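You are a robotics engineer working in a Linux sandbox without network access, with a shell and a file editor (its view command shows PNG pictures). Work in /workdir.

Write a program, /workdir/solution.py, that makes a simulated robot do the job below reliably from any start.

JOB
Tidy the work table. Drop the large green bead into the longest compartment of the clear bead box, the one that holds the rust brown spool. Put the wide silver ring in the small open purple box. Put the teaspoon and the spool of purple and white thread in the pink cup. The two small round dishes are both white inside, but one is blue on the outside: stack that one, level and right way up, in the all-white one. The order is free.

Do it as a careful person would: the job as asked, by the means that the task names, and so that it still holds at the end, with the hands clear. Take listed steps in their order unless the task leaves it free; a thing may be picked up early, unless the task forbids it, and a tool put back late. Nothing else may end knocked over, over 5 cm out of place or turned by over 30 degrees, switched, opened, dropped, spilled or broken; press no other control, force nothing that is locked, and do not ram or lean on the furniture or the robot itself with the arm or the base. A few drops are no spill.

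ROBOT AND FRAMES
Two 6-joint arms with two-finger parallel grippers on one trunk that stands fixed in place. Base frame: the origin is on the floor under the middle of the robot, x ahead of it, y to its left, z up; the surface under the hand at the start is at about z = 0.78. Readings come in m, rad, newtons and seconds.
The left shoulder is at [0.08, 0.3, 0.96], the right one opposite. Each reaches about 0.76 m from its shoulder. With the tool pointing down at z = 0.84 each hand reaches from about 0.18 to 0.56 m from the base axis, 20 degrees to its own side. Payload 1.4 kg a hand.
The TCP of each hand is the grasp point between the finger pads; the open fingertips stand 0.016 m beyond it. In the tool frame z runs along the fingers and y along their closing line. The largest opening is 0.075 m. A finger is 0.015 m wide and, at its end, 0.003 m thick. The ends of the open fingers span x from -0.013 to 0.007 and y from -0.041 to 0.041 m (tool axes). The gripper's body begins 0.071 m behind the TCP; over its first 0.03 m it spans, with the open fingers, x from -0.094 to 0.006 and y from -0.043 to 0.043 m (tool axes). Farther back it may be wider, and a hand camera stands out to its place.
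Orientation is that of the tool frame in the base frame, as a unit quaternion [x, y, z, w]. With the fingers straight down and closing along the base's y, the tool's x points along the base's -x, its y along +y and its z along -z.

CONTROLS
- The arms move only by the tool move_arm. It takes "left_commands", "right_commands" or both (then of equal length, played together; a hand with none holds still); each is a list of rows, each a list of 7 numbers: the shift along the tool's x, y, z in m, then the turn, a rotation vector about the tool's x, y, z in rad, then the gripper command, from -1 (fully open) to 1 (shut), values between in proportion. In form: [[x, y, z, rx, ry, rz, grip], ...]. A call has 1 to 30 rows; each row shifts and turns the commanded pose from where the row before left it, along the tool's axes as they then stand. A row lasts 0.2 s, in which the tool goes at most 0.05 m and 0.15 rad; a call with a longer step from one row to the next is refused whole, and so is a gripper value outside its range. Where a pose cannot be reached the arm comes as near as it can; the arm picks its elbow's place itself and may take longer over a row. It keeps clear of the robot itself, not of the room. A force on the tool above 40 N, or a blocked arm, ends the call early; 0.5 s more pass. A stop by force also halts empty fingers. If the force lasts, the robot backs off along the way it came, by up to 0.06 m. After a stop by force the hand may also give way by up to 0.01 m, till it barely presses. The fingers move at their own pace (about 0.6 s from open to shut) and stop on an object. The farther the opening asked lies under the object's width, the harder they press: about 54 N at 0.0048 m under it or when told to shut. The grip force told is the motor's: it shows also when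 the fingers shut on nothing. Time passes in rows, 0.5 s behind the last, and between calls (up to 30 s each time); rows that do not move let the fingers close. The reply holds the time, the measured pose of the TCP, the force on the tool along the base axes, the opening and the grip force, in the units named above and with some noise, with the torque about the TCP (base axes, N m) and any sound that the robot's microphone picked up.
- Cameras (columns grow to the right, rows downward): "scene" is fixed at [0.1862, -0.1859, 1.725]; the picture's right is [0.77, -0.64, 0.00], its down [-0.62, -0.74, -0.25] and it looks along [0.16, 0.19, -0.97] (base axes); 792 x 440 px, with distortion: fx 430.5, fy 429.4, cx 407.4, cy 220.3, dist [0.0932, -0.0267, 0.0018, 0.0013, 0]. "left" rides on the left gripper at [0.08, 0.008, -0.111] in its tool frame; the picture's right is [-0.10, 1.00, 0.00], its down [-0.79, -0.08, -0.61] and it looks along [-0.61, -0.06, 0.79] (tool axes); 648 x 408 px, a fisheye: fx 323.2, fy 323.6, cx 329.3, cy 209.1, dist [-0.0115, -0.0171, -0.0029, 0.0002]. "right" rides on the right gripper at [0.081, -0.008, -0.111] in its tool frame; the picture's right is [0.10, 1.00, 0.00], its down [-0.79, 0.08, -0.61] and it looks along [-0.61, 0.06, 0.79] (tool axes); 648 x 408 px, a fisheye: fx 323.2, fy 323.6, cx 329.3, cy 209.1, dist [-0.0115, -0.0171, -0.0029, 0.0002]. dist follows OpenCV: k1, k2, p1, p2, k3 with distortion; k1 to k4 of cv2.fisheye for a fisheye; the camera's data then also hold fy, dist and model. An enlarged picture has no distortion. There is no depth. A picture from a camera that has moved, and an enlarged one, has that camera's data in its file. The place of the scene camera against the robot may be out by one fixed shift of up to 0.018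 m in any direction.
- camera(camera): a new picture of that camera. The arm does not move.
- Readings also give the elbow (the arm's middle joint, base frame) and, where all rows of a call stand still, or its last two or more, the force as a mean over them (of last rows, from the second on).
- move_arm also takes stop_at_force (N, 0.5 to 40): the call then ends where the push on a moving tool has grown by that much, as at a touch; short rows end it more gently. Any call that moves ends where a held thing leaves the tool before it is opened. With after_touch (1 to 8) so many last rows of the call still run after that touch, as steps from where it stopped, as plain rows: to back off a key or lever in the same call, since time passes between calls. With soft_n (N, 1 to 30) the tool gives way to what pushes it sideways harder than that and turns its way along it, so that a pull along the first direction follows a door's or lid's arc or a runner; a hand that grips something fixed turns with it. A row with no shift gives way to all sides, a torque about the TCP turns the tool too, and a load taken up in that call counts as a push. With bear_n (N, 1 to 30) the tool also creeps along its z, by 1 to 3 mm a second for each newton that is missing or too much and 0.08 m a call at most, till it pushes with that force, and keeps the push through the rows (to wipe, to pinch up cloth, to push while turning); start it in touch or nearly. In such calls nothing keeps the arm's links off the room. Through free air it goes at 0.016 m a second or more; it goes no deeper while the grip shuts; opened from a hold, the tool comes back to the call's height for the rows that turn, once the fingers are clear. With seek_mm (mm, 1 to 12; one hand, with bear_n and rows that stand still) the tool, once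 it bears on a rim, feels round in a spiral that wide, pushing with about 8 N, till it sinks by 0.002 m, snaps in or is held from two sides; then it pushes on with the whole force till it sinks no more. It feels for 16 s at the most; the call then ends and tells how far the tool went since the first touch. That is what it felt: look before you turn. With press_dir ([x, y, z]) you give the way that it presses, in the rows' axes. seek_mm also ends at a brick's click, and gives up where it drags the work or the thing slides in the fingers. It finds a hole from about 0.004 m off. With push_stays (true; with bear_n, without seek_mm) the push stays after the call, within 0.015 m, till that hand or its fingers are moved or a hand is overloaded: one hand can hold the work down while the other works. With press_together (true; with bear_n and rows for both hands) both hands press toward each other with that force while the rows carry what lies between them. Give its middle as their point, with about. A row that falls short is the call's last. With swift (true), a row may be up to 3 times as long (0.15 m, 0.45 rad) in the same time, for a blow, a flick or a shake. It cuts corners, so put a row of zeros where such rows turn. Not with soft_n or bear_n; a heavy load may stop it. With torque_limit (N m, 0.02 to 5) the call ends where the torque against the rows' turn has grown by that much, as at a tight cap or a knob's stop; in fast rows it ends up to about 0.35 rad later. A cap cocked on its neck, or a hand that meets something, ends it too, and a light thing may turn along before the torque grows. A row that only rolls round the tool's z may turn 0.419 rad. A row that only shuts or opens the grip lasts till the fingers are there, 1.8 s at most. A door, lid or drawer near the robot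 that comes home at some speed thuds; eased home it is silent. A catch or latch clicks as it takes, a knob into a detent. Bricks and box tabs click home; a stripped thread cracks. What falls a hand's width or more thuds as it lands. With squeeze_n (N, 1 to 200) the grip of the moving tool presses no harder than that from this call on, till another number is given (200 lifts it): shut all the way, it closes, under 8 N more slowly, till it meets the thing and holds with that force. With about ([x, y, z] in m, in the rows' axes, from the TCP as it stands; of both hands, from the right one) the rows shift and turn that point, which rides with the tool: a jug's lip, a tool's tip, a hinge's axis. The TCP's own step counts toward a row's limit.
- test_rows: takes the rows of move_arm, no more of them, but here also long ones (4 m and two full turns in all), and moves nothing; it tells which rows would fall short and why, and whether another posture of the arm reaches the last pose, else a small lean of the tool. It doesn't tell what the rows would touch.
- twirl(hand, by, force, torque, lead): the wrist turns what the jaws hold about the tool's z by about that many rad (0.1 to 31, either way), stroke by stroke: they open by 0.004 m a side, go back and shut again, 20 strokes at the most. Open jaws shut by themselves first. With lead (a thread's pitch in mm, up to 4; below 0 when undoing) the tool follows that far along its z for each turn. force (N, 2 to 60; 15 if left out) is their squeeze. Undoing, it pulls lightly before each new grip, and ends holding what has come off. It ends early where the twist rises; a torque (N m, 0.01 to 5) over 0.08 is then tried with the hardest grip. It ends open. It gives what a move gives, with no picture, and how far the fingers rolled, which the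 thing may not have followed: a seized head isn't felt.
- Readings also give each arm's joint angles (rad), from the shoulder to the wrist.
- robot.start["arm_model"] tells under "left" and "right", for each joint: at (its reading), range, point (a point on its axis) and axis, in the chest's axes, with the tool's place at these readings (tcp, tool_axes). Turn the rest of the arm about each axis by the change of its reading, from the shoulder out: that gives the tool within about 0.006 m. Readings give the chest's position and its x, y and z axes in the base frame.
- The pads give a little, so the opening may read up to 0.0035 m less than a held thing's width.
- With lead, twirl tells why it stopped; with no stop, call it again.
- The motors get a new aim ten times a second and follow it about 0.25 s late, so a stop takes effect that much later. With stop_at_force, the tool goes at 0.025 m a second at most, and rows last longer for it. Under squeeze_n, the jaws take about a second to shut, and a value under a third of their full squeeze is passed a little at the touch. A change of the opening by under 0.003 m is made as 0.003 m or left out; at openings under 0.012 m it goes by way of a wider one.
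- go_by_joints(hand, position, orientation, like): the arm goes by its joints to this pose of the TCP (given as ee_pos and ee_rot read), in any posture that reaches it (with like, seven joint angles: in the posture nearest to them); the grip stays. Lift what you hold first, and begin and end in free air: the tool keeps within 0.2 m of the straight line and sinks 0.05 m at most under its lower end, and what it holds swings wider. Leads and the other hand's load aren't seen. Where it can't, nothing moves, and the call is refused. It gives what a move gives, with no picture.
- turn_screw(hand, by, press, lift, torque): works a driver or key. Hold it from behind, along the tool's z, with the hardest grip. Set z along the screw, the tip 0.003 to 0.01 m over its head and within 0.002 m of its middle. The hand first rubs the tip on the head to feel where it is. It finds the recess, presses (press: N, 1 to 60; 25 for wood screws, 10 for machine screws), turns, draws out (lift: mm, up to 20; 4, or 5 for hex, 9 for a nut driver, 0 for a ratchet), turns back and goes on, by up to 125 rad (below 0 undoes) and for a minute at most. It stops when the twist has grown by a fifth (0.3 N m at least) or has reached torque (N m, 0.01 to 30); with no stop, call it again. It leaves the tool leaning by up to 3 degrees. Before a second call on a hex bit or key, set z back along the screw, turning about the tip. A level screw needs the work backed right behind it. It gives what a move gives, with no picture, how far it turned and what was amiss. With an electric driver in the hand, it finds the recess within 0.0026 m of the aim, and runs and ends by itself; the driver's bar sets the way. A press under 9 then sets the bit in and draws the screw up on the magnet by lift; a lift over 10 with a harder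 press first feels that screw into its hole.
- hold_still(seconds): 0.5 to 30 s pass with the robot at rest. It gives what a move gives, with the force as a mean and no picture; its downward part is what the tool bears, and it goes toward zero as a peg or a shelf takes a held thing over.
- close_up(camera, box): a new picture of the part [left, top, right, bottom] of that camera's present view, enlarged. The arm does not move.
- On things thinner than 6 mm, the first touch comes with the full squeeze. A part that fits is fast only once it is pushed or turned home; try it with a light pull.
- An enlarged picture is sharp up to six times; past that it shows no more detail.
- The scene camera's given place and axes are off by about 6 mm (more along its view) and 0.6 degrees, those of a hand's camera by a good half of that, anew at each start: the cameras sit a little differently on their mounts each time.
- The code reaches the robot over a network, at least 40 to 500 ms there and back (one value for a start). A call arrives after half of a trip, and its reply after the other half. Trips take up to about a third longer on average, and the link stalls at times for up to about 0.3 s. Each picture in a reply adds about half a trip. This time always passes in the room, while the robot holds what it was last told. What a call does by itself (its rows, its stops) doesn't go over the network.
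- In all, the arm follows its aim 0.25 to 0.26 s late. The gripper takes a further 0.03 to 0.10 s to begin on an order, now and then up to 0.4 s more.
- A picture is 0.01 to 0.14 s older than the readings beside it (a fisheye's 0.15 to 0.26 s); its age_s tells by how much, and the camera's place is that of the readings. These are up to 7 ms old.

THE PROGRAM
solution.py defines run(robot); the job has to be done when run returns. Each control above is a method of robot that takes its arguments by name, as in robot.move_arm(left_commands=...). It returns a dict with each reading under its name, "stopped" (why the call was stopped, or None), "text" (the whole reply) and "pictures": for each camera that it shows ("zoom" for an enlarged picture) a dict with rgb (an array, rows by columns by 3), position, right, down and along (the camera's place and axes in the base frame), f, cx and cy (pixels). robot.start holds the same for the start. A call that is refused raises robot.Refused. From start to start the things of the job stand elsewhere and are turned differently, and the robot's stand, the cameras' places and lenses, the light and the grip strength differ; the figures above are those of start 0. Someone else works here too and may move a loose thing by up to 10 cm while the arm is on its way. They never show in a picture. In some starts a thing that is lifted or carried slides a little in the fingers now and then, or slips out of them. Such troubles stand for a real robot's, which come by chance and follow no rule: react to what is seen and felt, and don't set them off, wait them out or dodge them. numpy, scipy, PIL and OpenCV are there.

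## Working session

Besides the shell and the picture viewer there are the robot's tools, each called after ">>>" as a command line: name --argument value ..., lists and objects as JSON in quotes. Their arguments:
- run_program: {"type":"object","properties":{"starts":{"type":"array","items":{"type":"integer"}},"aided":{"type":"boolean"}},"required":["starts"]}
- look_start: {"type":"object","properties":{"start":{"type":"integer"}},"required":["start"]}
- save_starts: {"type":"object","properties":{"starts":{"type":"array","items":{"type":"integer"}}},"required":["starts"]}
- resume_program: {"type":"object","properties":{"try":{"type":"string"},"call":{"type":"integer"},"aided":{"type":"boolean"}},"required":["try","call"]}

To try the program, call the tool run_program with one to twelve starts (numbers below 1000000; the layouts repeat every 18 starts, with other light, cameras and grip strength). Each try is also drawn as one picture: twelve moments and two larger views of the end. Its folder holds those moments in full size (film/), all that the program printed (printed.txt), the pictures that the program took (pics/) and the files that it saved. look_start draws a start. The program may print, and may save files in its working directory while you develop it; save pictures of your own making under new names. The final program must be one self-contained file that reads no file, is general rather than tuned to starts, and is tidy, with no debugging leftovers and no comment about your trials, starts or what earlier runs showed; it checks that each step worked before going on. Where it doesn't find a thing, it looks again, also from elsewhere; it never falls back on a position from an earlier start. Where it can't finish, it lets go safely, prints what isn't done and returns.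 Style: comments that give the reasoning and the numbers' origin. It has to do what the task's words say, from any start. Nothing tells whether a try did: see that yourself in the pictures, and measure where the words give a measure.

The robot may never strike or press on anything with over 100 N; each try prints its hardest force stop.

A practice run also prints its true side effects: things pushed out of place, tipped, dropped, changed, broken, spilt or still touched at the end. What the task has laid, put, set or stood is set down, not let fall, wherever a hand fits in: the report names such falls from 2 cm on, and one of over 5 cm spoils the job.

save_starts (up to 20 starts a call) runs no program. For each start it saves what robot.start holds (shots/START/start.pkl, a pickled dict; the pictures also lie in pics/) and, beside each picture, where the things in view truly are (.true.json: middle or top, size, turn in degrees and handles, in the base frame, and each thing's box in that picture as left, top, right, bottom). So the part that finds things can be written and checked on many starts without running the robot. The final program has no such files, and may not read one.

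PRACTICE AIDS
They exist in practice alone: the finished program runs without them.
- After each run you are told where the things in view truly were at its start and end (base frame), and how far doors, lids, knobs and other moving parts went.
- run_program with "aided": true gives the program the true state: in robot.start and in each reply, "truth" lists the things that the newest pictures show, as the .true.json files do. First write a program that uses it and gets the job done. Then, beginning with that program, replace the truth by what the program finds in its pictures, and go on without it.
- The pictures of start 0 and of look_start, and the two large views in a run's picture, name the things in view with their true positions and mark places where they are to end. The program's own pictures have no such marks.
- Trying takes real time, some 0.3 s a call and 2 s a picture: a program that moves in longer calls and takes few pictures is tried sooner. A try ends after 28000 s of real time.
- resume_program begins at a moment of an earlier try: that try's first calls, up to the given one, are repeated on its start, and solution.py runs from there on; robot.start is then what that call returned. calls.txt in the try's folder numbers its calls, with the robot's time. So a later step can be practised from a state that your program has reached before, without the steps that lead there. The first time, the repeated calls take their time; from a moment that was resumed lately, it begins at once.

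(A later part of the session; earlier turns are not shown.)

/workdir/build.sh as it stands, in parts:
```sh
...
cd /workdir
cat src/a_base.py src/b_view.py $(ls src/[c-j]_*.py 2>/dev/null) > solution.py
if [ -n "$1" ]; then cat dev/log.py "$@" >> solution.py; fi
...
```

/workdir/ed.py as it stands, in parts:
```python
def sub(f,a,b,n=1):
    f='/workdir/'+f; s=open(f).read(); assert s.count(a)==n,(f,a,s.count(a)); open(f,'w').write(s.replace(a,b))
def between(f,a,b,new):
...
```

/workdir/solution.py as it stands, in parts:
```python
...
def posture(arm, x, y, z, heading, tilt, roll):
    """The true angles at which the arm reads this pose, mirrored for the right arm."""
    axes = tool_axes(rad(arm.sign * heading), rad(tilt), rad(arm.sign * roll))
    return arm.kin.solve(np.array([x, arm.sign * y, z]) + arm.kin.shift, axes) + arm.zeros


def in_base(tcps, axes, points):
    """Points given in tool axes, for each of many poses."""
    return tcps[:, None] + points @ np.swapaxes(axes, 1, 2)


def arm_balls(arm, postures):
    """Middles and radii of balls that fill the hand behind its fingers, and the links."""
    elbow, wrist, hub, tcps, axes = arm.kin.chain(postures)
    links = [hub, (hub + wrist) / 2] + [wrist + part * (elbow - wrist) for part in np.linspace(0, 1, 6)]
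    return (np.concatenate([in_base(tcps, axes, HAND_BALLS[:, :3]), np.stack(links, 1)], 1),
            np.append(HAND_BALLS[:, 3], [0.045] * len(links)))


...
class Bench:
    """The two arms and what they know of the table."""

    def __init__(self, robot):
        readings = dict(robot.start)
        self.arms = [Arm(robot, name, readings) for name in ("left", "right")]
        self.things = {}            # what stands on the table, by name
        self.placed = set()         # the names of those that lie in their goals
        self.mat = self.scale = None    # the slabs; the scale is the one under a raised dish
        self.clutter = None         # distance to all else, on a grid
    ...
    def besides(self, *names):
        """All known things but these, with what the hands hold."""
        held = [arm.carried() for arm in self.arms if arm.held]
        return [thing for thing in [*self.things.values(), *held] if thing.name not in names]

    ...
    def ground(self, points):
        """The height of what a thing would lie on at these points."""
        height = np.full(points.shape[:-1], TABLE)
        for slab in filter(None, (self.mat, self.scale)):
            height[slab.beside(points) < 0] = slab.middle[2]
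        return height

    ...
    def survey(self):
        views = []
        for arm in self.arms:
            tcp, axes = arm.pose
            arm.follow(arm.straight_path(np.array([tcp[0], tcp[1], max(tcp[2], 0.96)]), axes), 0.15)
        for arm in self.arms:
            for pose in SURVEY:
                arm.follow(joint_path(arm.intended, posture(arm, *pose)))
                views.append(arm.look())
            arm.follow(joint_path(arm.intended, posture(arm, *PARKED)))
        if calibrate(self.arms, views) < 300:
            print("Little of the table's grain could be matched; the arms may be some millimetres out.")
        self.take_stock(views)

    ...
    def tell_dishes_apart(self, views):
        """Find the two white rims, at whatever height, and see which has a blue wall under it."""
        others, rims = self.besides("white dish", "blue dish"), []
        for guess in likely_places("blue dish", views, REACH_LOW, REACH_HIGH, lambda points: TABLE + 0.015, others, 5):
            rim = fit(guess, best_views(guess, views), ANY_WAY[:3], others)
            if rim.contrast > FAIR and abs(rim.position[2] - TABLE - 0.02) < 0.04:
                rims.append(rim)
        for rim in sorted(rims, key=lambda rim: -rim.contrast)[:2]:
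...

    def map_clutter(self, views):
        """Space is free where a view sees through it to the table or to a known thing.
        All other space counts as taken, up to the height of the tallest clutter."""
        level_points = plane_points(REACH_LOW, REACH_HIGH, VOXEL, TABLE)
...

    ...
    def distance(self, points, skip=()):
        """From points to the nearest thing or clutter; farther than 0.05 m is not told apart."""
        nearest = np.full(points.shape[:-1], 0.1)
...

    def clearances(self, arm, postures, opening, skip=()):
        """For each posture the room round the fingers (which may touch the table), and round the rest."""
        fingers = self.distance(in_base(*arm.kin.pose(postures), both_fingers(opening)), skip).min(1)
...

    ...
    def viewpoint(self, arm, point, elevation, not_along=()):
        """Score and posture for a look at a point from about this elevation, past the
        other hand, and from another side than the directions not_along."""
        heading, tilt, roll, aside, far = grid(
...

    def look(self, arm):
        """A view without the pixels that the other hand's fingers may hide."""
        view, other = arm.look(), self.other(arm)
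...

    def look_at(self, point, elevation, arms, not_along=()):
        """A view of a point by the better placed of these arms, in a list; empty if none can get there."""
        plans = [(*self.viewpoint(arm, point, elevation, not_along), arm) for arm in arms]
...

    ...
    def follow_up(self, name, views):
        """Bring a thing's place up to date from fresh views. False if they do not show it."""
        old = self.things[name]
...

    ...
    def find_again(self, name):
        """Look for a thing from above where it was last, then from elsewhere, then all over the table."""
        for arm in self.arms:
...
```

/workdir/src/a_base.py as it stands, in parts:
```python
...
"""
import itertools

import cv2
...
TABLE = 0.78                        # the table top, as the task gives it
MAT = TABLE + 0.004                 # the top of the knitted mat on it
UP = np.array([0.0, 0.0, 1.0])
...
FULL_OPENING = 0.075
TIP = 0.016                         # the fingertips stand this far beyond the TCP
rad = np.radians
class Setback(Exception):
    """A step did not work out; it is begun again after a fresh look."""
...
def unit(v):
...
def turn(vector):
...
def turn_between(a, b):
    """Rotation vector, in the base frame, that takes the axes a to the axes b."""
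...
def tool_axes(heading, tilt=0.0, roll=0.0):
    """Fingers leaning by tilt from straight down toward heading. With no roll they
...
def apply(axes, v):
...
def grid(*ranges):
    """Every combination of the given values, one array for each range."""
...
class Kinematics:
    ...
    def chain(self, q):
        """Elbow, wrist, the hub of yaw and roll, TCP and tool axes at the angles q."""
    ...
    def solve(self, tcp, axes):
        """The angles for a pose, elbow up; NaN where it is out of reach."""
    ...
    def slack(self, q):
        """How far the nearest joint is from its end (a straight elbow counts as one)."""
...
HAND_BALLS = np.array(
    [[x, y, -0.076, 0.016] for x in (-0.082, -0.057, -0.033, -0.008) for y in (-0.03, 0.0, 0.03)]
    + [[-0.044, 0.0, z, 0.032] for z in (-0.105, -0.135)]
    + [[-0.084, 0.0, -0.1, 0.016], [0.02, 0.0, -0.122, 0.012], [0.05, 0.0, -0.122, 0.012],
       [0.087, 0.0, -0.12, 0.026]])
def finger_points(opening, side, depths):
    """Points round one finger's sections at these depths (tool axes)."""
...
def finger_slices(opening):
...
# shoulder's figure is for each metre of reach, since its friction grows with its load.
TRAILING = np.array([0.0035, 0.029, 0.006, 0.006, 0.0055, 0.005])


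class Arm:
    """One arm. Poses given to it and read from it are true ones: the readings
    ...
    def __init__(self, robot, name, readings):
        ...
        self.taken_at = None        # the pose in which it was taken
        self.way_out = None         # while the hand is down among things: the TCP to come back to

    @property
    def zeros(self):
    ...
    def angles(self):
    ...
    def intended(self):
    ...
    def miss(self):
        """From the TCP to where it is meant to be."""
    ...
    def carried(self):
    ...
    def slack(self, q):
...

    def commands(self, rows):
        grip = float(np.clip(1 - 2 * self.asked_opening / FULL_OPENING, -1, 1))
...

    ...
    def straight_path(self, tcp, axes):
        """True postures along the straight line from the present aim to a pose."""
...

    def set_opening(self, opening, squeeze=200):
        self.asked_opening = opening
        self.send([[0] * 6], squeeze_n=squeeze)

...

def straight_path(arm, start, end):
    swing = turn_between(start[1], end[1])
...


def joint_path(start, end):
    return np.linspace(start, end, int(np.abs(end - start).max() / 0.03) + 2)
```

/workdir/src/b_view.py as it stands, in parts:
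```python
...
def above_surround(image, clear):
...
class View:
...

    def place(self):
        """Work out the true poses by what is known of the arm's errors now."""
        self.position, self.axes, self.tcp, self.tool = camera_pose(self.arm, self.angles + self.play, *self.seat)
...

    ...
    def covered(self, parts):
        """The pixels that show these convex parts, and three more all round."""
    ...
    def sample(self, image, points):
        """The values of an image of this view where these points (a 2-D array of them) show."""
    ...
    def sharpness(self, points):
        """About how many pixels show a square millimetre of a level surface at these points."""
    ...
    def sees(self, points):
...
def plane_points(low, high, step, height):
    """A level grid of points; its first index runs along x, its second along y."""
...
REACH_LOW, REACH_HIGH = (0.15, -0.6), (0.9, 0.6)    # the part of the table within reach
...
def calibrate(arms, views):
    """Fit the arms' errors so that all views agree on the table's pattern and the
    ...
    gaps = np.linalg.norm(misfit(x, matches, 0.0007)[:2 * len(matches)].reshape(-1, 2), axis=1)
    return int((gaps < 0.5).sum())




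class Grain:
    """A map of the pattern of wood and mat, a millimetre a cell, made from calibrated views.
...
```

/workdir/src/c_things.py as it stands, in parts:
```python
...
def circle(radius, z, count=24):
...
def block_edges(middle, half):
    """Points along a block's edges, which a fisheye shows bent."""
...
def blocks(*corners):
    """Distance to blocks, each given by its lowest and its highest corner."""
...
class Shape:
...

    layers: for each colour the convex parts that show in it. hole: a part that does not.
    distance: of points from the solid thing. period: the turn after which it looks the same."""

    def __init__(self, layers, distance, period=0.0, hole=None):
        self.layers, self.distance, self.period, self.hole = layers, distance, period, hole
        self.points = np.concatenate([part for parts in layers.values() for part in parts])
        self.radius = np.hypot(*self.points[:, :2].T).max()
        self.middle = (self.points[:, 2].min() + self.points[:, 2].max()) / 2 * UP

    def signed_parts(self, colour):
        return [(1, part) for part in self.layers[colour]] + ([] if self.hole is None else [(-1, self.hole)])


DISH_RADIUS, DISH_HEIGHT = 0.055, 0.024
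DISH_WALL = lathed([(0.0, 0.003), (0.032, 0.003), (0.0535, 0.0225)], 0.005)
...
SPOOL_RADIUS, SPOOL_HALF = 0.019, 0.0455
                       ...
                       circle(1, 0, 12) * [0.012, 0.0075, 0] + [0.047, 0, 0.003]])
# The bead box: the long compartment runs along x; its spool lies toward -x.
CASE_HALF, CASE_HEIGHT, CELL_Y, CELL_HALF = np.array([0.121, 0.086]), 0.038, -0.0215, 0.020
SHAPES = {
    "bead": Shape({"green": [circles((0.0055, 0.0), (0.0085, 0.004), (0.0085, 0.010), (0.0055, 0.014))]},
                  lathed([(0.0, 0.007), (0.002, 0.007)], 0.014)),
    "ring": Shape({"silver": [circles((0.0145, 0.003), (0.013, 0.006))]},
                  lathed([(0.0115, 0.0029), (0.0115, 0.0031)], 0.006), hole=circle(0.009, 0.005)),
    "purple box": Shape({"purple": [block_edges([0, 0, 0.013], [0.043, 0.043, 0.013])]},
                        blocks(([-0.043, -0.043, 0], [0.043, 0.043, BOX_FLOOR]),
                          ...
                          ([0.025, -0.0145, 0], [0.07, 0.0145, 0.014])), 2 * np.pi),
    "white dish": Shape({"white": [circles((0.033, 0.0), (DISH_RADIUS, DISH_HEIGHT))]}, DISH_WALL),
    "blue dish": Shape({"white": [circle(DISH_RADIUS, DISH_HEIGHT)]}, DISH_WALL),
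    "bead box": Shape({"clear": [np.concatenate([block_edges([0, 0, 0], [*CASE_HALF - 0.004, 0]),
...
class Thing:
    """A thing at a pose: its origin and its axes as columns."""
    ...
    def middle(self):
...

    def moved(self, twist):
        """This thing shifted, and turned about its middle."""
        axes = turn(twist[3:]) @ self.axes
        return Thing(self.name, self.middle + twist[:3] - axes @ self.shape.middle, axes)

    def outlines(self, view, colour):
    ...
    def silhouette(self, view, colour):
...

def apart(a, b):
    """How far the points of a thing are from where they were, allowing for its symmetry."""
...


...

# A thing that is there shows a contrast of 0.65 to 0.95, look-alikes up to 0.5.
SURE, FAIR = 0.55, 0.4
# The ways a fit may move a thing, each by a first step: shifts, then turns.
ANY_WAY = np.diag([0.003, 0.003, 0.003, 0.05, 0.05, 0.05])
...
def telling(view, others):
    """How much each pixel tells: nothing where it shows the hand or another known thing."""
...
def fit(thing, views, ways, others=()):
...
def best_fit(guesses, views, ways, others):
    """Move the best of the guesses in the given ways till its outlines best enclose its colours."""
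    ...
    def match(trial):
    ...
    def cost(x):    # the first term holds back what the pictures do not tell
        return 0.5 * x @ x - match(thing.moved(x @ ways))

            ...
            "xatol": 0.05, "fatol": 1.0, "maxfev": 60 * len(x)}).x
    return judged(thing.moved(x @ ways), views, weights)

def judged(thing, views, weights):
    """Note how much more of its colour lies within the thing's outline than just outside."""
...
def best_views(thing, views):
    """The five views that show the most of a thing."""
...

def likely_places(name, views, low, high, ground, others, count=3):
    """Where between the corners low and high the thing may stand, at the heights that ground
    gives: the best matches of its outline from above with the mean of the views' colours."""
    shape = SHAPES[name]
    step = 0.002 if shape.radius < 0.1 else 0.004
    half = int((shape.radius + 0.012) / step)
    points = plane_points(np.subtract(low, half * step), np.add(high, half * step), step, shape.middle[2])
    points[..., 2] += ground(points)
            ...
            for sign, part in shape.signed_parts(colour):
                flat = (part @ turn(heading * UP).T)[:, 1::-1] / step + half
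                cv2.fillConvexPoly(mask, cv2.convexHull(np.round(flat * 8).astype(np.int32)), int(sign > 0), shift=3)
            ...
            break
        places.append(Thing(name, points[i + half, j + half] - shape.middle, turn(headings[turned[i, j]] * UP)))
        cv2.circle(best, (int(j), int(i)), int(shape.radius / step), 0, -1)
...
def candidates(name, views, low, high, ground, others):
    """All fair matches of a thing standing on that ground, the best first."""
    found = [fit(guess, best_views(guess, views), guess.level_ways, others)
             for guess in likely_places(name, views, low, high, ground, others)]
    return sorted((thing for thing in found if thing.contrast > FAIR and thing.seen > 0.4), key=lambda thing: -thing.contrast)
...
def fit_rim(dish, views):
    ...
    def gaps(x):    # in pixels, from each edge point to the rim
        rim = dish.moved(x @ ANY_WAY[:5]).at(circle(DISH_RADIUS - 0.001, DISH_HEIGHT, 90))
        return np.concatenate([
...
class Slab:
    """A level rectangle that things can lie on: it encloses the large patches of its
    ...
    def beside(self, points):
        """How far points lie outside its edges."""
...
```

```bash
cd /workdir; cp -r src src_v2; cat > e1.py <<'EOF'
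from ed import *
sub('src/a_base.py','import itertools\n','import contextlib\nimport itertools\n')
sub('src/a_base.py',"""        self.way_out = None         # while the hand is down among things: the TCP to come back to
""","""        self.way_back = []          # while the hand is down among things: the TCPs it came by
        self.ahead = []             # the postures that it is about to go through
        self.shunned = []           # postures to which no way was found
""")
between('src/a_base.py','    def commands(self, rows):','    def set_opening(self','''    def shuns(self, postures):
        return (cdist(postures, np.reshape(self.shunned, (-1, 6)), "chebyshev") < 0.2).any(1)

    def rows(self, tcps, axes):
        """Rows that lead the commanded pose through these poses."""
        tcps, axes = np.vstack([self.command[0], tcps]), np.concatenate([self.command[1][None], axes])
        return (np.stack([np.diff(tcps, axis=0), turn_between(axes[:-1], axes[1:])], 1) @ axes[:-1]).reshape(-1, 6)

    def commands(self, rows):
        grip = float(np.clip(1 - 2 * self.asked_opening / FULL_OPENING, -1, 1))
        return {self.name + "_commands": [[*map(float, row), grip] for row in rows]}

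    def allows(self, postures):
        """Whether the robot would go through these true postures; it has its own idea of keeping clear of itself."""
        rows = self.rows(*self.kin.pose(postures - self.zeros + self.sag))
        try:
            return "fall short" not in self.robot.test_rows(**self.commands(rows))["text"]
        except self.robot.Refused:
            return False

    def send(self, rows, **options):
        """Play rows; a stop or a row that falls short is a setback."""
        for first in range(0, len(rows), 30):
            try:
                reply = self.robot.move_arm(**self.commands(rows[first:first + 30]), **options)
            except self.robot.Refused as refusal:
                raise Setback(f"the {self.name} arm refused a move: {refusal}") from None
            self.readings.update(reply)
            if reply["stopped"] or "out of reach" in reply["text"]:
                self.aim = self.read_angles     # the robot goes on from where the arm is
                self.command = self.kin.pose(self.aim)
                raise Setback(f"the {self.name} arm was stopped: {reply['stopped'] or 'out of reach'}")

    def follow(self, path, speed=0.2, push=0.03):
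        """Go through a row of true postures. The command leads each joint by its sag, and by
        its friction the way it has to turn. What is then missing is added to the sag, but
        push at most, since each millimetre of it presses a newton on anything in the way."""
        path = path - self.zeros
        last_leg = path[-1] - (self.read_angles if len(path) < 12 else path[-10])
        friction = TRAILING * [1, np.hypot(*(self.kin.pose(path[-1])[0] - self.kin.base)[:2]), 1, 1, 1, 1]
        trail = friction * np.clip(last_leg / 0.004, -1, 1)
        tcps, axes = paced(self.command, self.kin.pose(path + self.sag + trail), speed)
        self.send([*self.rows(tcps, axes), STILL])      # the still row lets the arm arrive
        self.aim, self.command = path[-1], (tcps[-1], axes[-1])
        missing = self.aim - self.read_angles
        # A joint that was not asked to turn tells of its sag only if friction cannot explain the miss.
        unexplained = missing + trail - np.clip(missing + trail, -friction, friction)
        change = 0.8 * np.where(np.abs(last_leg) > 0.004, missing, unexplained)
        size = np.linalg.norm(self.kin.pose(self.aim + change)[0] - self.kin.pose(self.aim)[0])
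        self.sag = self.sag + change * min(1, push / (size + 1e-9))

    def slide(self, tcp, axes=None, speed=0.06, push=0.008):
        """Go straight to a nearby pose."""
        start, start_axes = self.kin.pose(self.intended)
        swing = np.zeros(3) if axes is None else turn_between(start_axes, axes)
        part = np.linspace(0, 1, int(max(np.linalg.norm(tcp - start) / 0.01, np.linalg.norm(swing) / 0.05)) + 2)[:, None]
        path = self.kin.solve(start + part * (tcp - start), turn(part * swing) @ start_axes)
        if self.slack(path[1:]).min() < min(-0.03, self.slack(self.intended)):
            raise Setback(f"the {self.name} arm cannot reach along its way")
        self.follow(path, speed, push)

    def advance(self, tcp, axes, speed=0.05):
        """Go on to a pose down among the things. Friction leaves the TCP up to 5 mm off, which is
        made good; False if it stays farther off, since then something is in the way."""
        self.way_back.append(self.kin.pose(self.intended)[0])
        self.slide(tcp, axes, speed, 0.004)
        for _ in range(2):
            if 0.002 < np.linalg.norm(self.miss) < 0.009:
                self.follow(self.intended[None], push=0.003)
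        return np.linalg.norm(self.miss) < 0.007

    def come_out(self):
        while self.way_back:
            self.slide(self.way_back[-1])
            self.way_back.pop()

''')
sub('src/a_base.py','self.send([[0] * 6], squeeze_n=squeeze)','self.send([STILL], squeeze_n=squeeze)')
sub('src/a_base.py','''0.0055, 0.005])
''','''0.0055, 0.005])
STILL = np.zeros(6)
''')
between('src/a_base.py','def straight_path(arm','def joint_path','''def paced(start, poses, speed):
    """One pose for each row of a move at about speed (m/s) from start through the poses."""
    tcps, axes = np.vstack([start[0], poses[0]]), np.concatenate([start[1][None], poses[1]])
    shifts, turns = np.diff(tcps, axis=0), turn_between(axes[:-1], axes[1:])
    # A row lasts 0.2 s and may turn by 0.15 rad; slow moves turn slowly too.
    cost = np.maximum(np.linalg.norm(shifts, axis=1) / (0.2 * speed), np.linalg.norm(turns, axis=1) / min(0.14, speed))
    marks = np.concatenate([[0], np.cumsum(cost + 1e-9)])
    steps = np.ones(int(np.ceil(marks[-1])) + (marks[-1] > 2))
    if marks[-1] > 2:               # half steps at both ends keep the soft arm from swinging
        steps[[0, -1]] = 0.5
    at = np.interp(np.cumsum(steps) / steps.sum() * marks[-1], marks, np.arange(len(marks)))
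    k = np.minimum(at.astype(int), len(shifts) - 1)
    return tcps[k] + (at - k)[:, None] * shifts[k], turn((at - k)[:, None] * turns[k]) @ axes[k]


''')

# view: change map
sub('src/b_view.py','''    def place(self):
        """Work out''','''    def take_changes_for(self, colour, earlier):
        """Let this colour be whatever differs from all these earlier views from the same stand.
        Shadows change the light alone, and over wide patches."""
        self.colour(colour)
        change = np.min([np.hypot(np.linalg.norm(self.tint - view.tint, axis=2) / 0.12,
                                  above_surround(self.light - view.light, self.clear) / 0.2) for view in earlier], 0)
        self.classes[colour] = np.clip(change - 0.15, 0, 1).astype(np.float32)

    def place(self):
        """Work out''')
sub('src/b_view.py','''    return int((gaps < 0.5).sum())



''','''    return int((gaps < 0.5).sum())

''')

# shapes
sub('src/c_things.py','''    layers: for each colour the convex parts that show in it. hole: a part that does not.
    distance: of points from the solid thing. period: the turn after which it looks the same."""

    def __init__(self, layers, distance, period=0.0, hole=None):
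        self.layers, self.distance, self.period, self.hole = layers, distance, period, hole
        self.points = np.concatenate([part for parts in layers.values() for part in parts])
        self.radius = np.hypot(*self.points[:, :2].T).max()
        self.middle = (self.points[:, 2].min() + self.points[:, 2].max()) / 2 * UP
''','''    layers: for each colour the convex parts that show in it. hole: a part that does not.
    distance: of points from the solid thing. period: the turn after which it looks the same.
    unseen: parts that take up room but are not looked for."""

    def __init__(self, layers, distance, period=0.0, hole=None, unseen=()):
        self.layers, self.distance, self.period, self.hole = layers, distance, period, hole
        shown = np.concatenate([part for parts in layers.values() for part in parts])
        self.points = np.concatenate([shown, *unseen])
        self.radius = np.hypot(*shown[:, :2].T).max()
        self.middle = (shown[:, 2].min() + shown[:, 2].max()) / 2 * UP
''')
sub('src/c_things.py','''[circle(DISH_RADIUS, DISH_HEIGHT)]}, DISH_WALL),''','''[circle(DISH_RADIUS, DISH_HEIGHT)]}, DISH_WALL, unseen=[circle(0.033, 0.0)]),''')
sub('src/c_things.py','''    def moved(self, twist):
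        """This thing shifted, and turned about its middle."""
        axes = turn(twist[3:]) @ self.axes
        return Thing(self.name, self.middle + twist[:3] - axes @ self.shape.middle, axes)
''','''    def moved(self, shift, swing=(0, 0, 0)):
        """This thing shifted, and turned about its middle."""
        axes = turn(swing) @ self.axes
        return Thing(self.name, self.middle + shift - axes @ self.shape.middle, axes)
''')
sub('src/c_things.py','match(thing.moved(x @ ways))','match(thing.moved(*np.split(x @ ways, 2)))')
sub('src/c_things.py','judged(thing.moved(x @ ways), views','judged(thing.moved(*np.split(x @ ways, 2)), views')
sub('src/c_things.py','dish.moved(x @ ANY_WAY[:5])','dish.moved(*np.split(x @ ANY_WAY[:5], 2))',2)
sub('src/c_things.py','''def apart(a, b):''','''def stances(name):
    """The thing over the origin, in each way that it can come to rest."""
    lying = Thing(name, np.zeros(3), np.eye(3))
    return [lying, lying.moved((SPOOL_HALF - SPOOL_RADIUS) * UP, [0, -np.pi / 2, 0])] if name == "spool" else [lying]


def apart(a, b):''')
sub('src/c_things.py','''def likely_places(name, views, low, high, ground, others, count=3):
    """Where between the corners low and high the thing may stand, at the heights that ground
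    gives: the best matches of its outline from above with the mean of the views' colours."""
    shape = SHAPES[name]
''','''def likely_places(stance, views, low, high, ground, others, count=3):
    """Where between the corners low and high a thing may stand so, at the heights that ground
    gives: the best matches of its outline from above with the mean of the views' colours."""
    shape = stance.shape
''')
sub('src/c_things.py','step, shape.middle[2])','step, stance.middle[2])')
sub('src/c_things.py','flat = (part @ turn','flat = (stance.at(part) @ turn')
sub('src/c_things.py','places.append(Thing(name, points[i + half, j + half] - shape.middle, turn(headings[turned[i, j]] * UP)))','places.append(stance.moved(points[i + half, j + half] - stance.middle, headings[turned[i, j]] * UP))')
sub('src/c_things.py','for guess in likely_places(name, views, low, high, ground, others)]','for stance in stances(name) for guess in likely_places(stance, views, low, high, ground, others)]')
EOF
python3 e1.py
cat > src/d_bench.py <<'EOF'
# ------------------------------------------------------------------ the bench

# Poses of the left hand as (x, y, z, heading, tilt, roll), in degrees; the right hand takes
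# their mirror images. They show the whole reach and turn every joint, 0.18 m over the table.
SURVEY = [(0.40, 0.30, 0.97, 0, 0, 0), (0.42, 0.30, 0.96, 90, 0, 0), (0.29, 0.30, 0.99, 0, 0, 0),
          (0.45, 0.32, 1.02, 10, 20, 0), (0.56, 0.17, 1.02, -10, 35, 0), (0.60, 0.13, 1.00, -20, 40, 90),
          (0.45, 0.10, 1.00, -25, 20, 0), (0.50, 0.08, 1.00, -25, 25, -90), (0.42, 0.14, 0.98, -100, 22, 0),
          (0.38, 0.28, 0.96, -110, 0, 0), (0.27, 0.12, 0.99, -25, 0, 0)]
PARKED = (0.25, 0.52, 0.98, 40, 0, 0)
# The beam that carries the arms, their feet and the camera's pole, with the margin that the robot keeps.
TRUNK = blocks(([-0.2, -0.44, 0.7], [0.16, 0.44, 0.885]), ([0.0, -0.04, 0.8], [0.13, 0.04, 1.8]),
               *[([-0.02, y - 0.06, 0.8], [0.13, y + 0.06, 1.0]) for y in (-0.3, 0.3)])
CAMERA_SEAT = np.array([0.08, 0.0, -0.111])
VOXEL, CLUTTER_HEIGHT = 0.01, 0.13
STRAYING = 0.125                    # a thing may be moved by 0.1 m, and its place is not known exactly


def posture(arm, x, y, z, heading, tilt, roll):
    """The true angles at which the arm reads this pose, mirrored for the right arm."""
    axes = tool_axes(rad(arm.sign * heading), rad(tilt), rad(arm.sign * roll))
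    return arm.kin.solve(np.array([x, arm.sign * y, z]) + arm.kin.shift, axes) + arm.zeros


def in_base(tcps, axes, points):
    """Points given in tool axes, for each of many poses."""
    return tcps[:, None] + points @ np.swapaxes(axes, 1, 2)


def arm_balls(arm, postures):
    """Middles and radii of balls that fill the hand behind its fingers, and the links."""
    elbow, wrist, hub, tcps, axes = arm.kin.chain(postures)
    links = [hub, (hub + wrist) / 2] + [wrist + part * (elbow - wrist) for part in np.linspace(0, 1, 6)]
    return (np.concatenate([in_base(tcps, axes, HAND_BALLS[:, :3]), np.stack(links, 1)], 1),
            np.append(HAND_BALLS[:, 3], [0.045] * len(links)))


def claimed_balls(arm):
    """Balls that fill an arm with its fingers, where it is and where it is about to go."""
    postures = np.array([arm.angles, *arm.ahead[::2]])
    balls, radii = arm_balls(arm, postures)
    fingers = in_base(*arm.kin.pose(postures), np.array([[0.0, 0.0, 0.0], [-0.02, 0.0, -0.04]]))
    return np.concatenate([balls, fingers], 1).reshape(-1, 3), np.tile(np.append(radii, [0.04, 0.05]), len(postures))


def both_fingers(opening):
    depths = np.array([TIP, 0.01, 0.003, -0.005, -0.013, -0.024, -0.035, -0.048, -0.06])
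    return np.concatenate([finger_points(opening, side, depths) for side in (-1, 1)])


class Bench:
    """The two arms and what they know of the table."""

    def __init__(self, robot):
        readings = dict(robot.start)
        self.arms = [Arm(robot, name, readings) for name in ("left", "right")]
        self.things = {}            # what stands on the table, by name
        self.inside = {}            # for each thing that lies in its goal, the goal's name
        self.mat = self.scale = None    # the slabs; the scale is the one under a raised dish
        self.clutter = None         # distance to all else, on a grid
        self.first_views, self.first_things = [], []    # the table as it was found

    def other(self, arm):
        return self.arms[arm is self.arms[0]]

    def besides(self, *names):
        """All known things but these, with what the hands hold."""
        held = [arm.carried() for arm in self.arms if arm.held]
        return [thing for thing in [*self.things.values(), *held] if thing.name not in names]

    def ground(self, points):
        """The height of what a thing would lie on at these points."""
        height = np.full(points.shape[:-1], TABLE)
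        for slab in filter(None, (self.mat, self.scale)):
            height[slab.beside(points) < 0] = slab.middle[2]
        return height

    def update(self, thing):
        """Note a thing's new place; what lies in it has gone along."""
        for name, goal in self.inside.items():
            if goal == thing.name:
                self.things[name] = self.things[name].moved(thing.position - self.things[goal].position)
        self.things[thing.name] = thing

    # ---- the first look round

    def survey(self):
        views = []
        for arm in self.arms:
            tcp = arm.pose[0]
            arm.slide(np.array([tcp[0], tcp[1], max(tcp[2], 0.96)]), speed=0.15)
        for arm in self.arms:
            for pose in SURVEY:
                with contextlib.suppress(Setback):      # a view from where it got to serves as well
                    arm.follow(joint_path(arm.intended, posture(arm, *pose)))
                views.append(arm.look())
            arm.follow(joint_path(arm.intended, posture(arm, *PARKED)))
        if calibrate(self.arms, views) < 300:
            print("Little of the table's grain could be matched; the arms may be some millimetres out.")
        self.take_stock(views)

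    def take_stock(self, views):
        self.mat = Slab("mat", views, MAT)
        self.arms[0].grain = self.arms[1].grain = Grain(views, self.mat)
        for name in ("cup", "purple box", "bead box", "bead", "spool"):
            self.search(name, views, FAIR)
        self.tell_dishes_apart(views)
        for name in ("spoon", "ring"):      # bare metal last, when its look-alikes are known
            self.search(name, views, FAIR)
        self.map_clutter(views)
        self.first_views, self.first_things = views, list(self.things.values())
        for view in views:
            view.classes.clear()            # they fill much memory and are seldom needed again

    def search(self, name, views, least, round_about=None):
        """Look in these views for a thing with the least contrast given, all over the
        table or as far as it may have strayed from a point. True if it was found."""
        low, high = (REACH_LOW, REACH_HIGH) if round_about is None else (round_about[:2] - STRAYING, round_about[:2] + STRAYING)
        for thing in candidates(name, views, low, high, self.ground, self.besides(name)):
            if thing.contrast > max(least, CERTAIN) or thing.contrast > least and not self.was_always_there(thing):
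                self.update(thing)
                return True
        return False

    def was_always_there(self, thing):
        """Whether the first views show the like of a thing in its place: then it may be a look-alike."""
        views = best_views(thing, self.first_views)
        return judged(thing.moved(0), views, [telling(view, self.first_things) for view in views]).contrast > 0.25

    def tell_dishes_apart(self, views):
        """Find the two white rims, at whatever height, and see which has a blue wall under it."""
        others, rims = self.besides("white dish", "blue dish"), []
        for guess in likely_places(stances("blue dish")[0], views, REACH_LOW, REACH_HIGH, lambda points: TABLE + 0.015, others, 5):
            rim = fit(guess, best_views(guess, views), ANY_WAY[:3], others)
            if rim.contrast > FAIR and abs(rim.position[2] - TABLE - 0.02) < 0.04:
                rims.append(rim)
        for rim in sorted(rims, key=lambda rim: -rim.contrast)[:2]:
            whole, shares = Thing("white dish", rim.position, rim.axes), np.zeros(2)
            for view in views:
                wall = cv2.erode(whole.silhouette(view, "white") & ~rim.silhouette(view, "white") & view.clear,
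                                 np.ones((3, 3), np.uint8))
                shares += (view.colour("navy") * wall).sum(), (view.colour("white") * wall).sum()
            dish = rim if shares[0] > shares[1] else whole
            if dish.name not in self.things:
                if dish.position[2] > TABLE + 0.012 and self.scale is None:
                    self.scale = Slab("black", views, dish.position[2], dish)
                dish.position[2] = self.ground(dish.position)
                self.things[dish.name] = fit(dish, best_views(dish, views), dish.level_ways, others)

    def map_clutter(self, views):
        """Space is free where a view sees through it to the table or to a known thing.
        All other space counts as taken, up to the height of the tallest clutter."""
        level_points = plane_points(REACH_LOW, REACH_HIGH, VOXEL, TABLE)
        layers = np.arange(0, CLUTTER_HEIGHT + 0.05, VOXEL)
        points = (level_points[:, :, None] + layers[:, None] * UP).reshape(len(level_points), -1, 3)
        free = np.zeros(points.shape[:2])
        for view in views:
            bare = np.maximum(view.colour("wood") + view.colour("mat"), 0)
            for thing in self.things.values():
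                for colour in thing.shape.layers:
                    bare = np.maximum(bare, cv2.dilate(thing.silhouette(view, colour), np.ones((7, 7), np.uint8)))
            if self.scale is not None:
                bare = np.maximum(bare, view.covered([self.scale.middle + block_edges(0, [*self.scale.half, 0]) @ self.scale.axes.T]))
            # Closing takes out studs, seams and the fringes between colours.
            bare = cv2.morphologyEx(bare, cv2.MORPH_CLOSE, np.ones((7, 7), np.uint8)) * view.clear
            free += view.sample(bare, points) > 0.7
        free = (free > 0).reshape(*level_points.shape[:2], -1) | (layers > CLUTTER_HEIGHT)
        taken = ~np.maximum.accumulate(free, axis=2)        # nothing floats
        taken[:, :, :2] = False                             # papers and the like are no obstacle to the hand's bulk
        self.clutter = distance_transform_edt(~taken) * VOXEL - VOXEL / 2

    # ---- keeping clear

    def distance(self, points, skip=()):
        """From points to the nearest thing or clutter; farther than 0.05 m is not told apart."""
        nearest = np.full(points.shape[:-1], 0.1)
        low = points[..., 2] < TABLE + CLUTTER_HEIGHT + 0.07
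        points = points[low]
        some = map_coordinates(self.clutter, ((points - [*REACH_LOW, TABLE]) / VOXEL).T, order=1, mode="nearest")
        if self.scale is not None:
            some = np.minimum(some, np.maximum(points[:, 2] - self.scale.middle[2], self.scale.beside(points)))
        for thing in self.things.values():
            if thing.name not in skip:
                near = ((points - thing.middle) ** 2).sum(1) < (thing.shape.radius + 0.07) ** 2
                some[near] = np.minimum(some[near], thing.distance(points[near]))
        nearest[low] = some
        return nearest

    def clearances(self, arm, postures, opening, skip=()):
        """For each posture the room round the fingers (which may touch the table), and round the rest."""
        tcps, axes = arm.kin.pose(postures)
        fingers = self.distance(in_base(tcps, axes, both_fingers(opening)), skip).min(1)
        balls, radii = arm_balls(arm, postures)
        room = np.minimum(self.distance(balls, skip), balls[..., 2] - TABLE)
        room[:, :len(HAND_BALLS)] = np.minimum(room, TRUNK(balls))[:, :len(HAND_BALLS)]
        theirs, their_radii = claimed_balls(self.other(arm))
        apart = (cdist(balls.reshape(-1, 3), theirs) - their_radii).min(1).reshape(room.shape) - 0.04
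        fingers_apart = (cdist(tcps, theirs) - their_radii).min(1) - 0.05
        return fingers, np.minimum((np.minimum(room, apart) - radii).min(1), fingers_apart)

    def load_clearance(self, arm, held, postures, skip=()):
        points = in_base(*arm.kin.pose(postures), held.at(held.shape.points))
        return np.minimum(self.distance(points, skip), points[..., 2] - TABLE).min(1)

    def shortfall(self, arm, path):
        """By how much a path comes nearer to anything than it should."""
        tcps = arm.kin.pose(path)[0]
        # An empty hand passes 0.1 m over the table, and so over whatever may have been moved unseen.
        below = self.load_clearance(arm, arm.held, path) if arm.held else tcps[:, 2] - TIP - TABLE - 0.075
        room = np.array([*self.clearances(arm, path, arm.opening), below])
        # The soft arm cuts corners by a centimetre or two; the ends have the room they have.
        way = np.cumsum(np.linalg.norm(np.diff(tcps, axis=0, prepend=tcps[:1]), axis=1))
        wanted = np.minimum(0.025, np.minimum(room[:, :1] + 0.2 * way, room[:, -1:] + 0.2 * (way[-1] - way)) - 0.003)
        return max(0.0, (wanted - room).max())

    def travel(self, arm, goal, onward=()):
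        """Go to a posture by the lowest way that keeps well clear of everything, provided
        that the robot would also go on through the postures onward. False if there is none."""
        def raised(q, part):        # toward a posture with the hand 0.27 m over the table
            return q + part * (np.array([q[0], 0.35, 1.15, 1.1, q[4], q[5]]) - q)

        def drawn_in(q):            # the same nearer to the shoulder, where it passes the other arm
            return np.array([q[0], -0.1, 1.0, 1.2, np.pi / 2, q[5]])

        arm.come_out()
        start = arm.intended
        ways = [[start, raised(start, first), raised(goal, second), goal] for first, second in
                [(0, 0), (0.2, 0.2), (0.5, 0.1), (0.1, 0.5), (0.5, 0.5), (1, 0.4), (0.4, 1), (1, 1)]]
        ways.append([start, raised(start, 0.6), drawn_in(start), drawn_in(goal), raised(goal, 0.6), goal])
        paths = [np.concatenate([joint_path(a, b) for a, b in zip(stops, stops[1:])]) for stops in ways]
        for shortfall, k in sorted((self.shortfall(arm, path), k) for k, path in enumerate(paths)):
            marks = paths[k][np.linspace(0, len(paths[k]) - 1, 19).astype(int)]
            if shortfall < 0.015 and arm.allows(np.array([*marks, *onward])):
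                arm.follow(paths[k], 0.15 if arm.held else 0.22)
                arm.ahead = list(onward)
                return True
        arm.shunned.append(goal)
        return False

    def park(self, *arms):
        """Take these arms out of the way; the other one goes first if it bars the way."""
        def parked(arm):
            goal = posture(arm, *PARKED)
            return np.abs(arm.intended - goal).max() < 0.05 or self.travel(arm, goal)

        for arm in arms:
            if not (parked(arm) or parked(self.other(arm)) and parked(arm)):
                arm.slide(arm.pose[0] + 0.04 * UP)
                if not parked(arm):
                    raise Setback(f"the {arm.name} arm finds no clear way back")

    # ---- looking again

    def viewpoint(self, arm, point, elevation, not_along=()):
        """Score and posture for a look at a point from about this elevation, past the
        other hand, and from another side than the directions not_along."""
        heading, tilt, roll, aside, far = grid(
            rad(np.arange(-180, 180, 20)), rad([0, 12, 25, 38, 50]), rad(np.arange(-180, 180, 30)), [-0.4, 0, 0.4], [0.22, 0.3])
        axes = tool_axes(heading, tilt, roll)
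        # Some 18 degrees under the picture's top edge the point is clear of the fingers.
        ray = apply(axes, unit(np.stack([np.full_like(aside, -0.33), aside, np.ones_like(aside)], -1)))
        postures = arm.kin.solve(point - far[:, None] * ray - axes @ CAMERA_SEAT, axes)
        score = -10 * np.abs(np.arcsin(-ray[:, 2]) - elevation) - 15 * far - 2 * np.abs(aside)
        for direction in not_along:
            score -= 8 * np.maximum(unit(ray[:, :2]) @ unit(direction[:2] + 1e-9), 0) ** 2
        score -= 0.5 * np.nan_to_num(np.abs(postures - arm.intended)).max(1)
        balls, radii = arm_balls(self.other(arm), self.other(arm).angles[None])
        between = np.clip(ray @ (point - balls[0]).T, 0, far[:, None])
        score -= 10 * (np.linalg.norm(point - between[..., None] * ray[:, None] - balls, axis=-1) < radii + 0.025).any(1)
        best = np.flatnonzero((arm.slack(postures) > 0.12) & ~arm.shuns(postures))
        best = best[np.argsort(-score[best])[:600]]
        if len(best):
            fingers, rest = self.clearances(arm, postures[best], arm.opening)
            best = best[(fingers > 0.035) & (rest > 0.025) & (arm.kin.pose(postures[best])[0][:, 2] > TABLE + 0.11)]
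        return (score[best[0]], postures[best[0]]) if len(best) else (-np.inf, None)

    def look(self, arm):
        """A view without the pixels that the other hand's fingers may hide."""
        view, other = arm.look(), self.other(arm)
        tcp, axes = other.pose
        if np.linalg.norm(tcp - view.position) < 0.4 and view.sees(tcp[None, None]):
            view.clear &= ~view.covered([tcp + part @ axes.T for part in finger_slices(other.opening)])
        return view

    def look_at(self, point, elevation, arms, not_along=()):
        """A view of a point by the better placed of these arms, in a list; empty if none can get there."""
        for _ in range(4):
            plans = [(*self.viewpoint(arm, point, elevation, not_along), arm) for arm in arms]
            _, goal, arm = max(plans, key=lambda plan: plan[0])
            if goal is not None and self.travel(arm, goal):
                return [self.look(arm)]
        return []

    def look_round(self, point, elevations):
        """Views of a point by the free hands, each from another side. From the second on, yields all so far."""
        views, free = [], [arm for arm in self.arms if not arm.held]
        for elevation in elevations:
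            sides = [point - view.position for view in views[-2:] if np.linalg.norm((point - view.position)[:2]) > 0.08]
            views = views + self.look_at(point, elevation, free, sides)
            if len(views) > 1:
                yield views

    def follow_up(self, name, views):
        """Bring a thing's place up to date from fresh views. False if they do not show it."""
        old = self.things[name]
        if name == "bead box":
            # It has no sharp outline: a view or two tell whether it has stayed, but not finely where it is.
            shifts = plane_points((-0.1, -0.1), (0.11, 0.11), 0.02, 0.0).reshape(-1, 3)
            new = best_fit([old.moved(shift) for shift in shifts], views, old.level_ways, self.besides(name))
            return new.contrast > 0.25 and np.linalg.norm(new.position - old.position) < 0.02
        new = fit(old, views, old.level_ways, self.besides(name))
        if new.contrast > FAIR and new.seen > 0.4 and (new.contrast > SURE or apart(old, new) < 0.005):
            self.update(new)
            return True
        return self.search(name, views, SURE, old.position)

    def notice_changes(self, views):
        """Look about for the nearby things that these views do not show where they were."""
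        hidden = {"bead box", *self.inside, self.inside.get("blue dish")}
        for name, thing in list(self.things.items()):
            if name not in hidden and max(view.sharpness(thing.middle) for view in views) > 0.3:
                if judged(thing, views, [telling(view, self.besides(name)) for view in views]).contrast < 0.3:
                    self.search(name, views, CERTAIN, thing.position)

    def find_again(self, name):
        """Look for a thing from above where it was last, then from elsewhere, then all over the table."""
        self.park(*self.arms)
        views = []
        if name in self.things:
            last = self.things[name].middle
            last[2] = self.ground(last)
            for views in self.look_round(last, (1.4, 1.0, 1.0)):
                if (len(views) > 2 or name != "bead box") and self.search(name, views, 0.5, last):
                    return True
        for arm in self.arms:
            if not arm.held:
                self.park(self.other(arm))
                for pose in SURVEY[2::2]:
                    if self.travel(arm, posture(arm, *pose)):
                        views.append(self.look(arm))
                if views and self.search(name, views, 0.5):
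                    return True
        return False
EOF
python3 - <<'EOF'
import sys; sys.path.insert(0,'/workdir')
from ed import *
sub('src/c_things.py','''# A thing that is there shows a contrast of 0.65 to 0.95, look-alikes up to 0.5.
SURE, FAIR = 0.55, 0.4''','''# A thing that is there shows a contrast of 0.55 to 0.95; look-alikes mostly under 0.5, and 0.6 at the most.
FAIR, SURE, CERTAIN = 0.4, 0.55, 0.68''')
EOF
```

```text
(no output)
```

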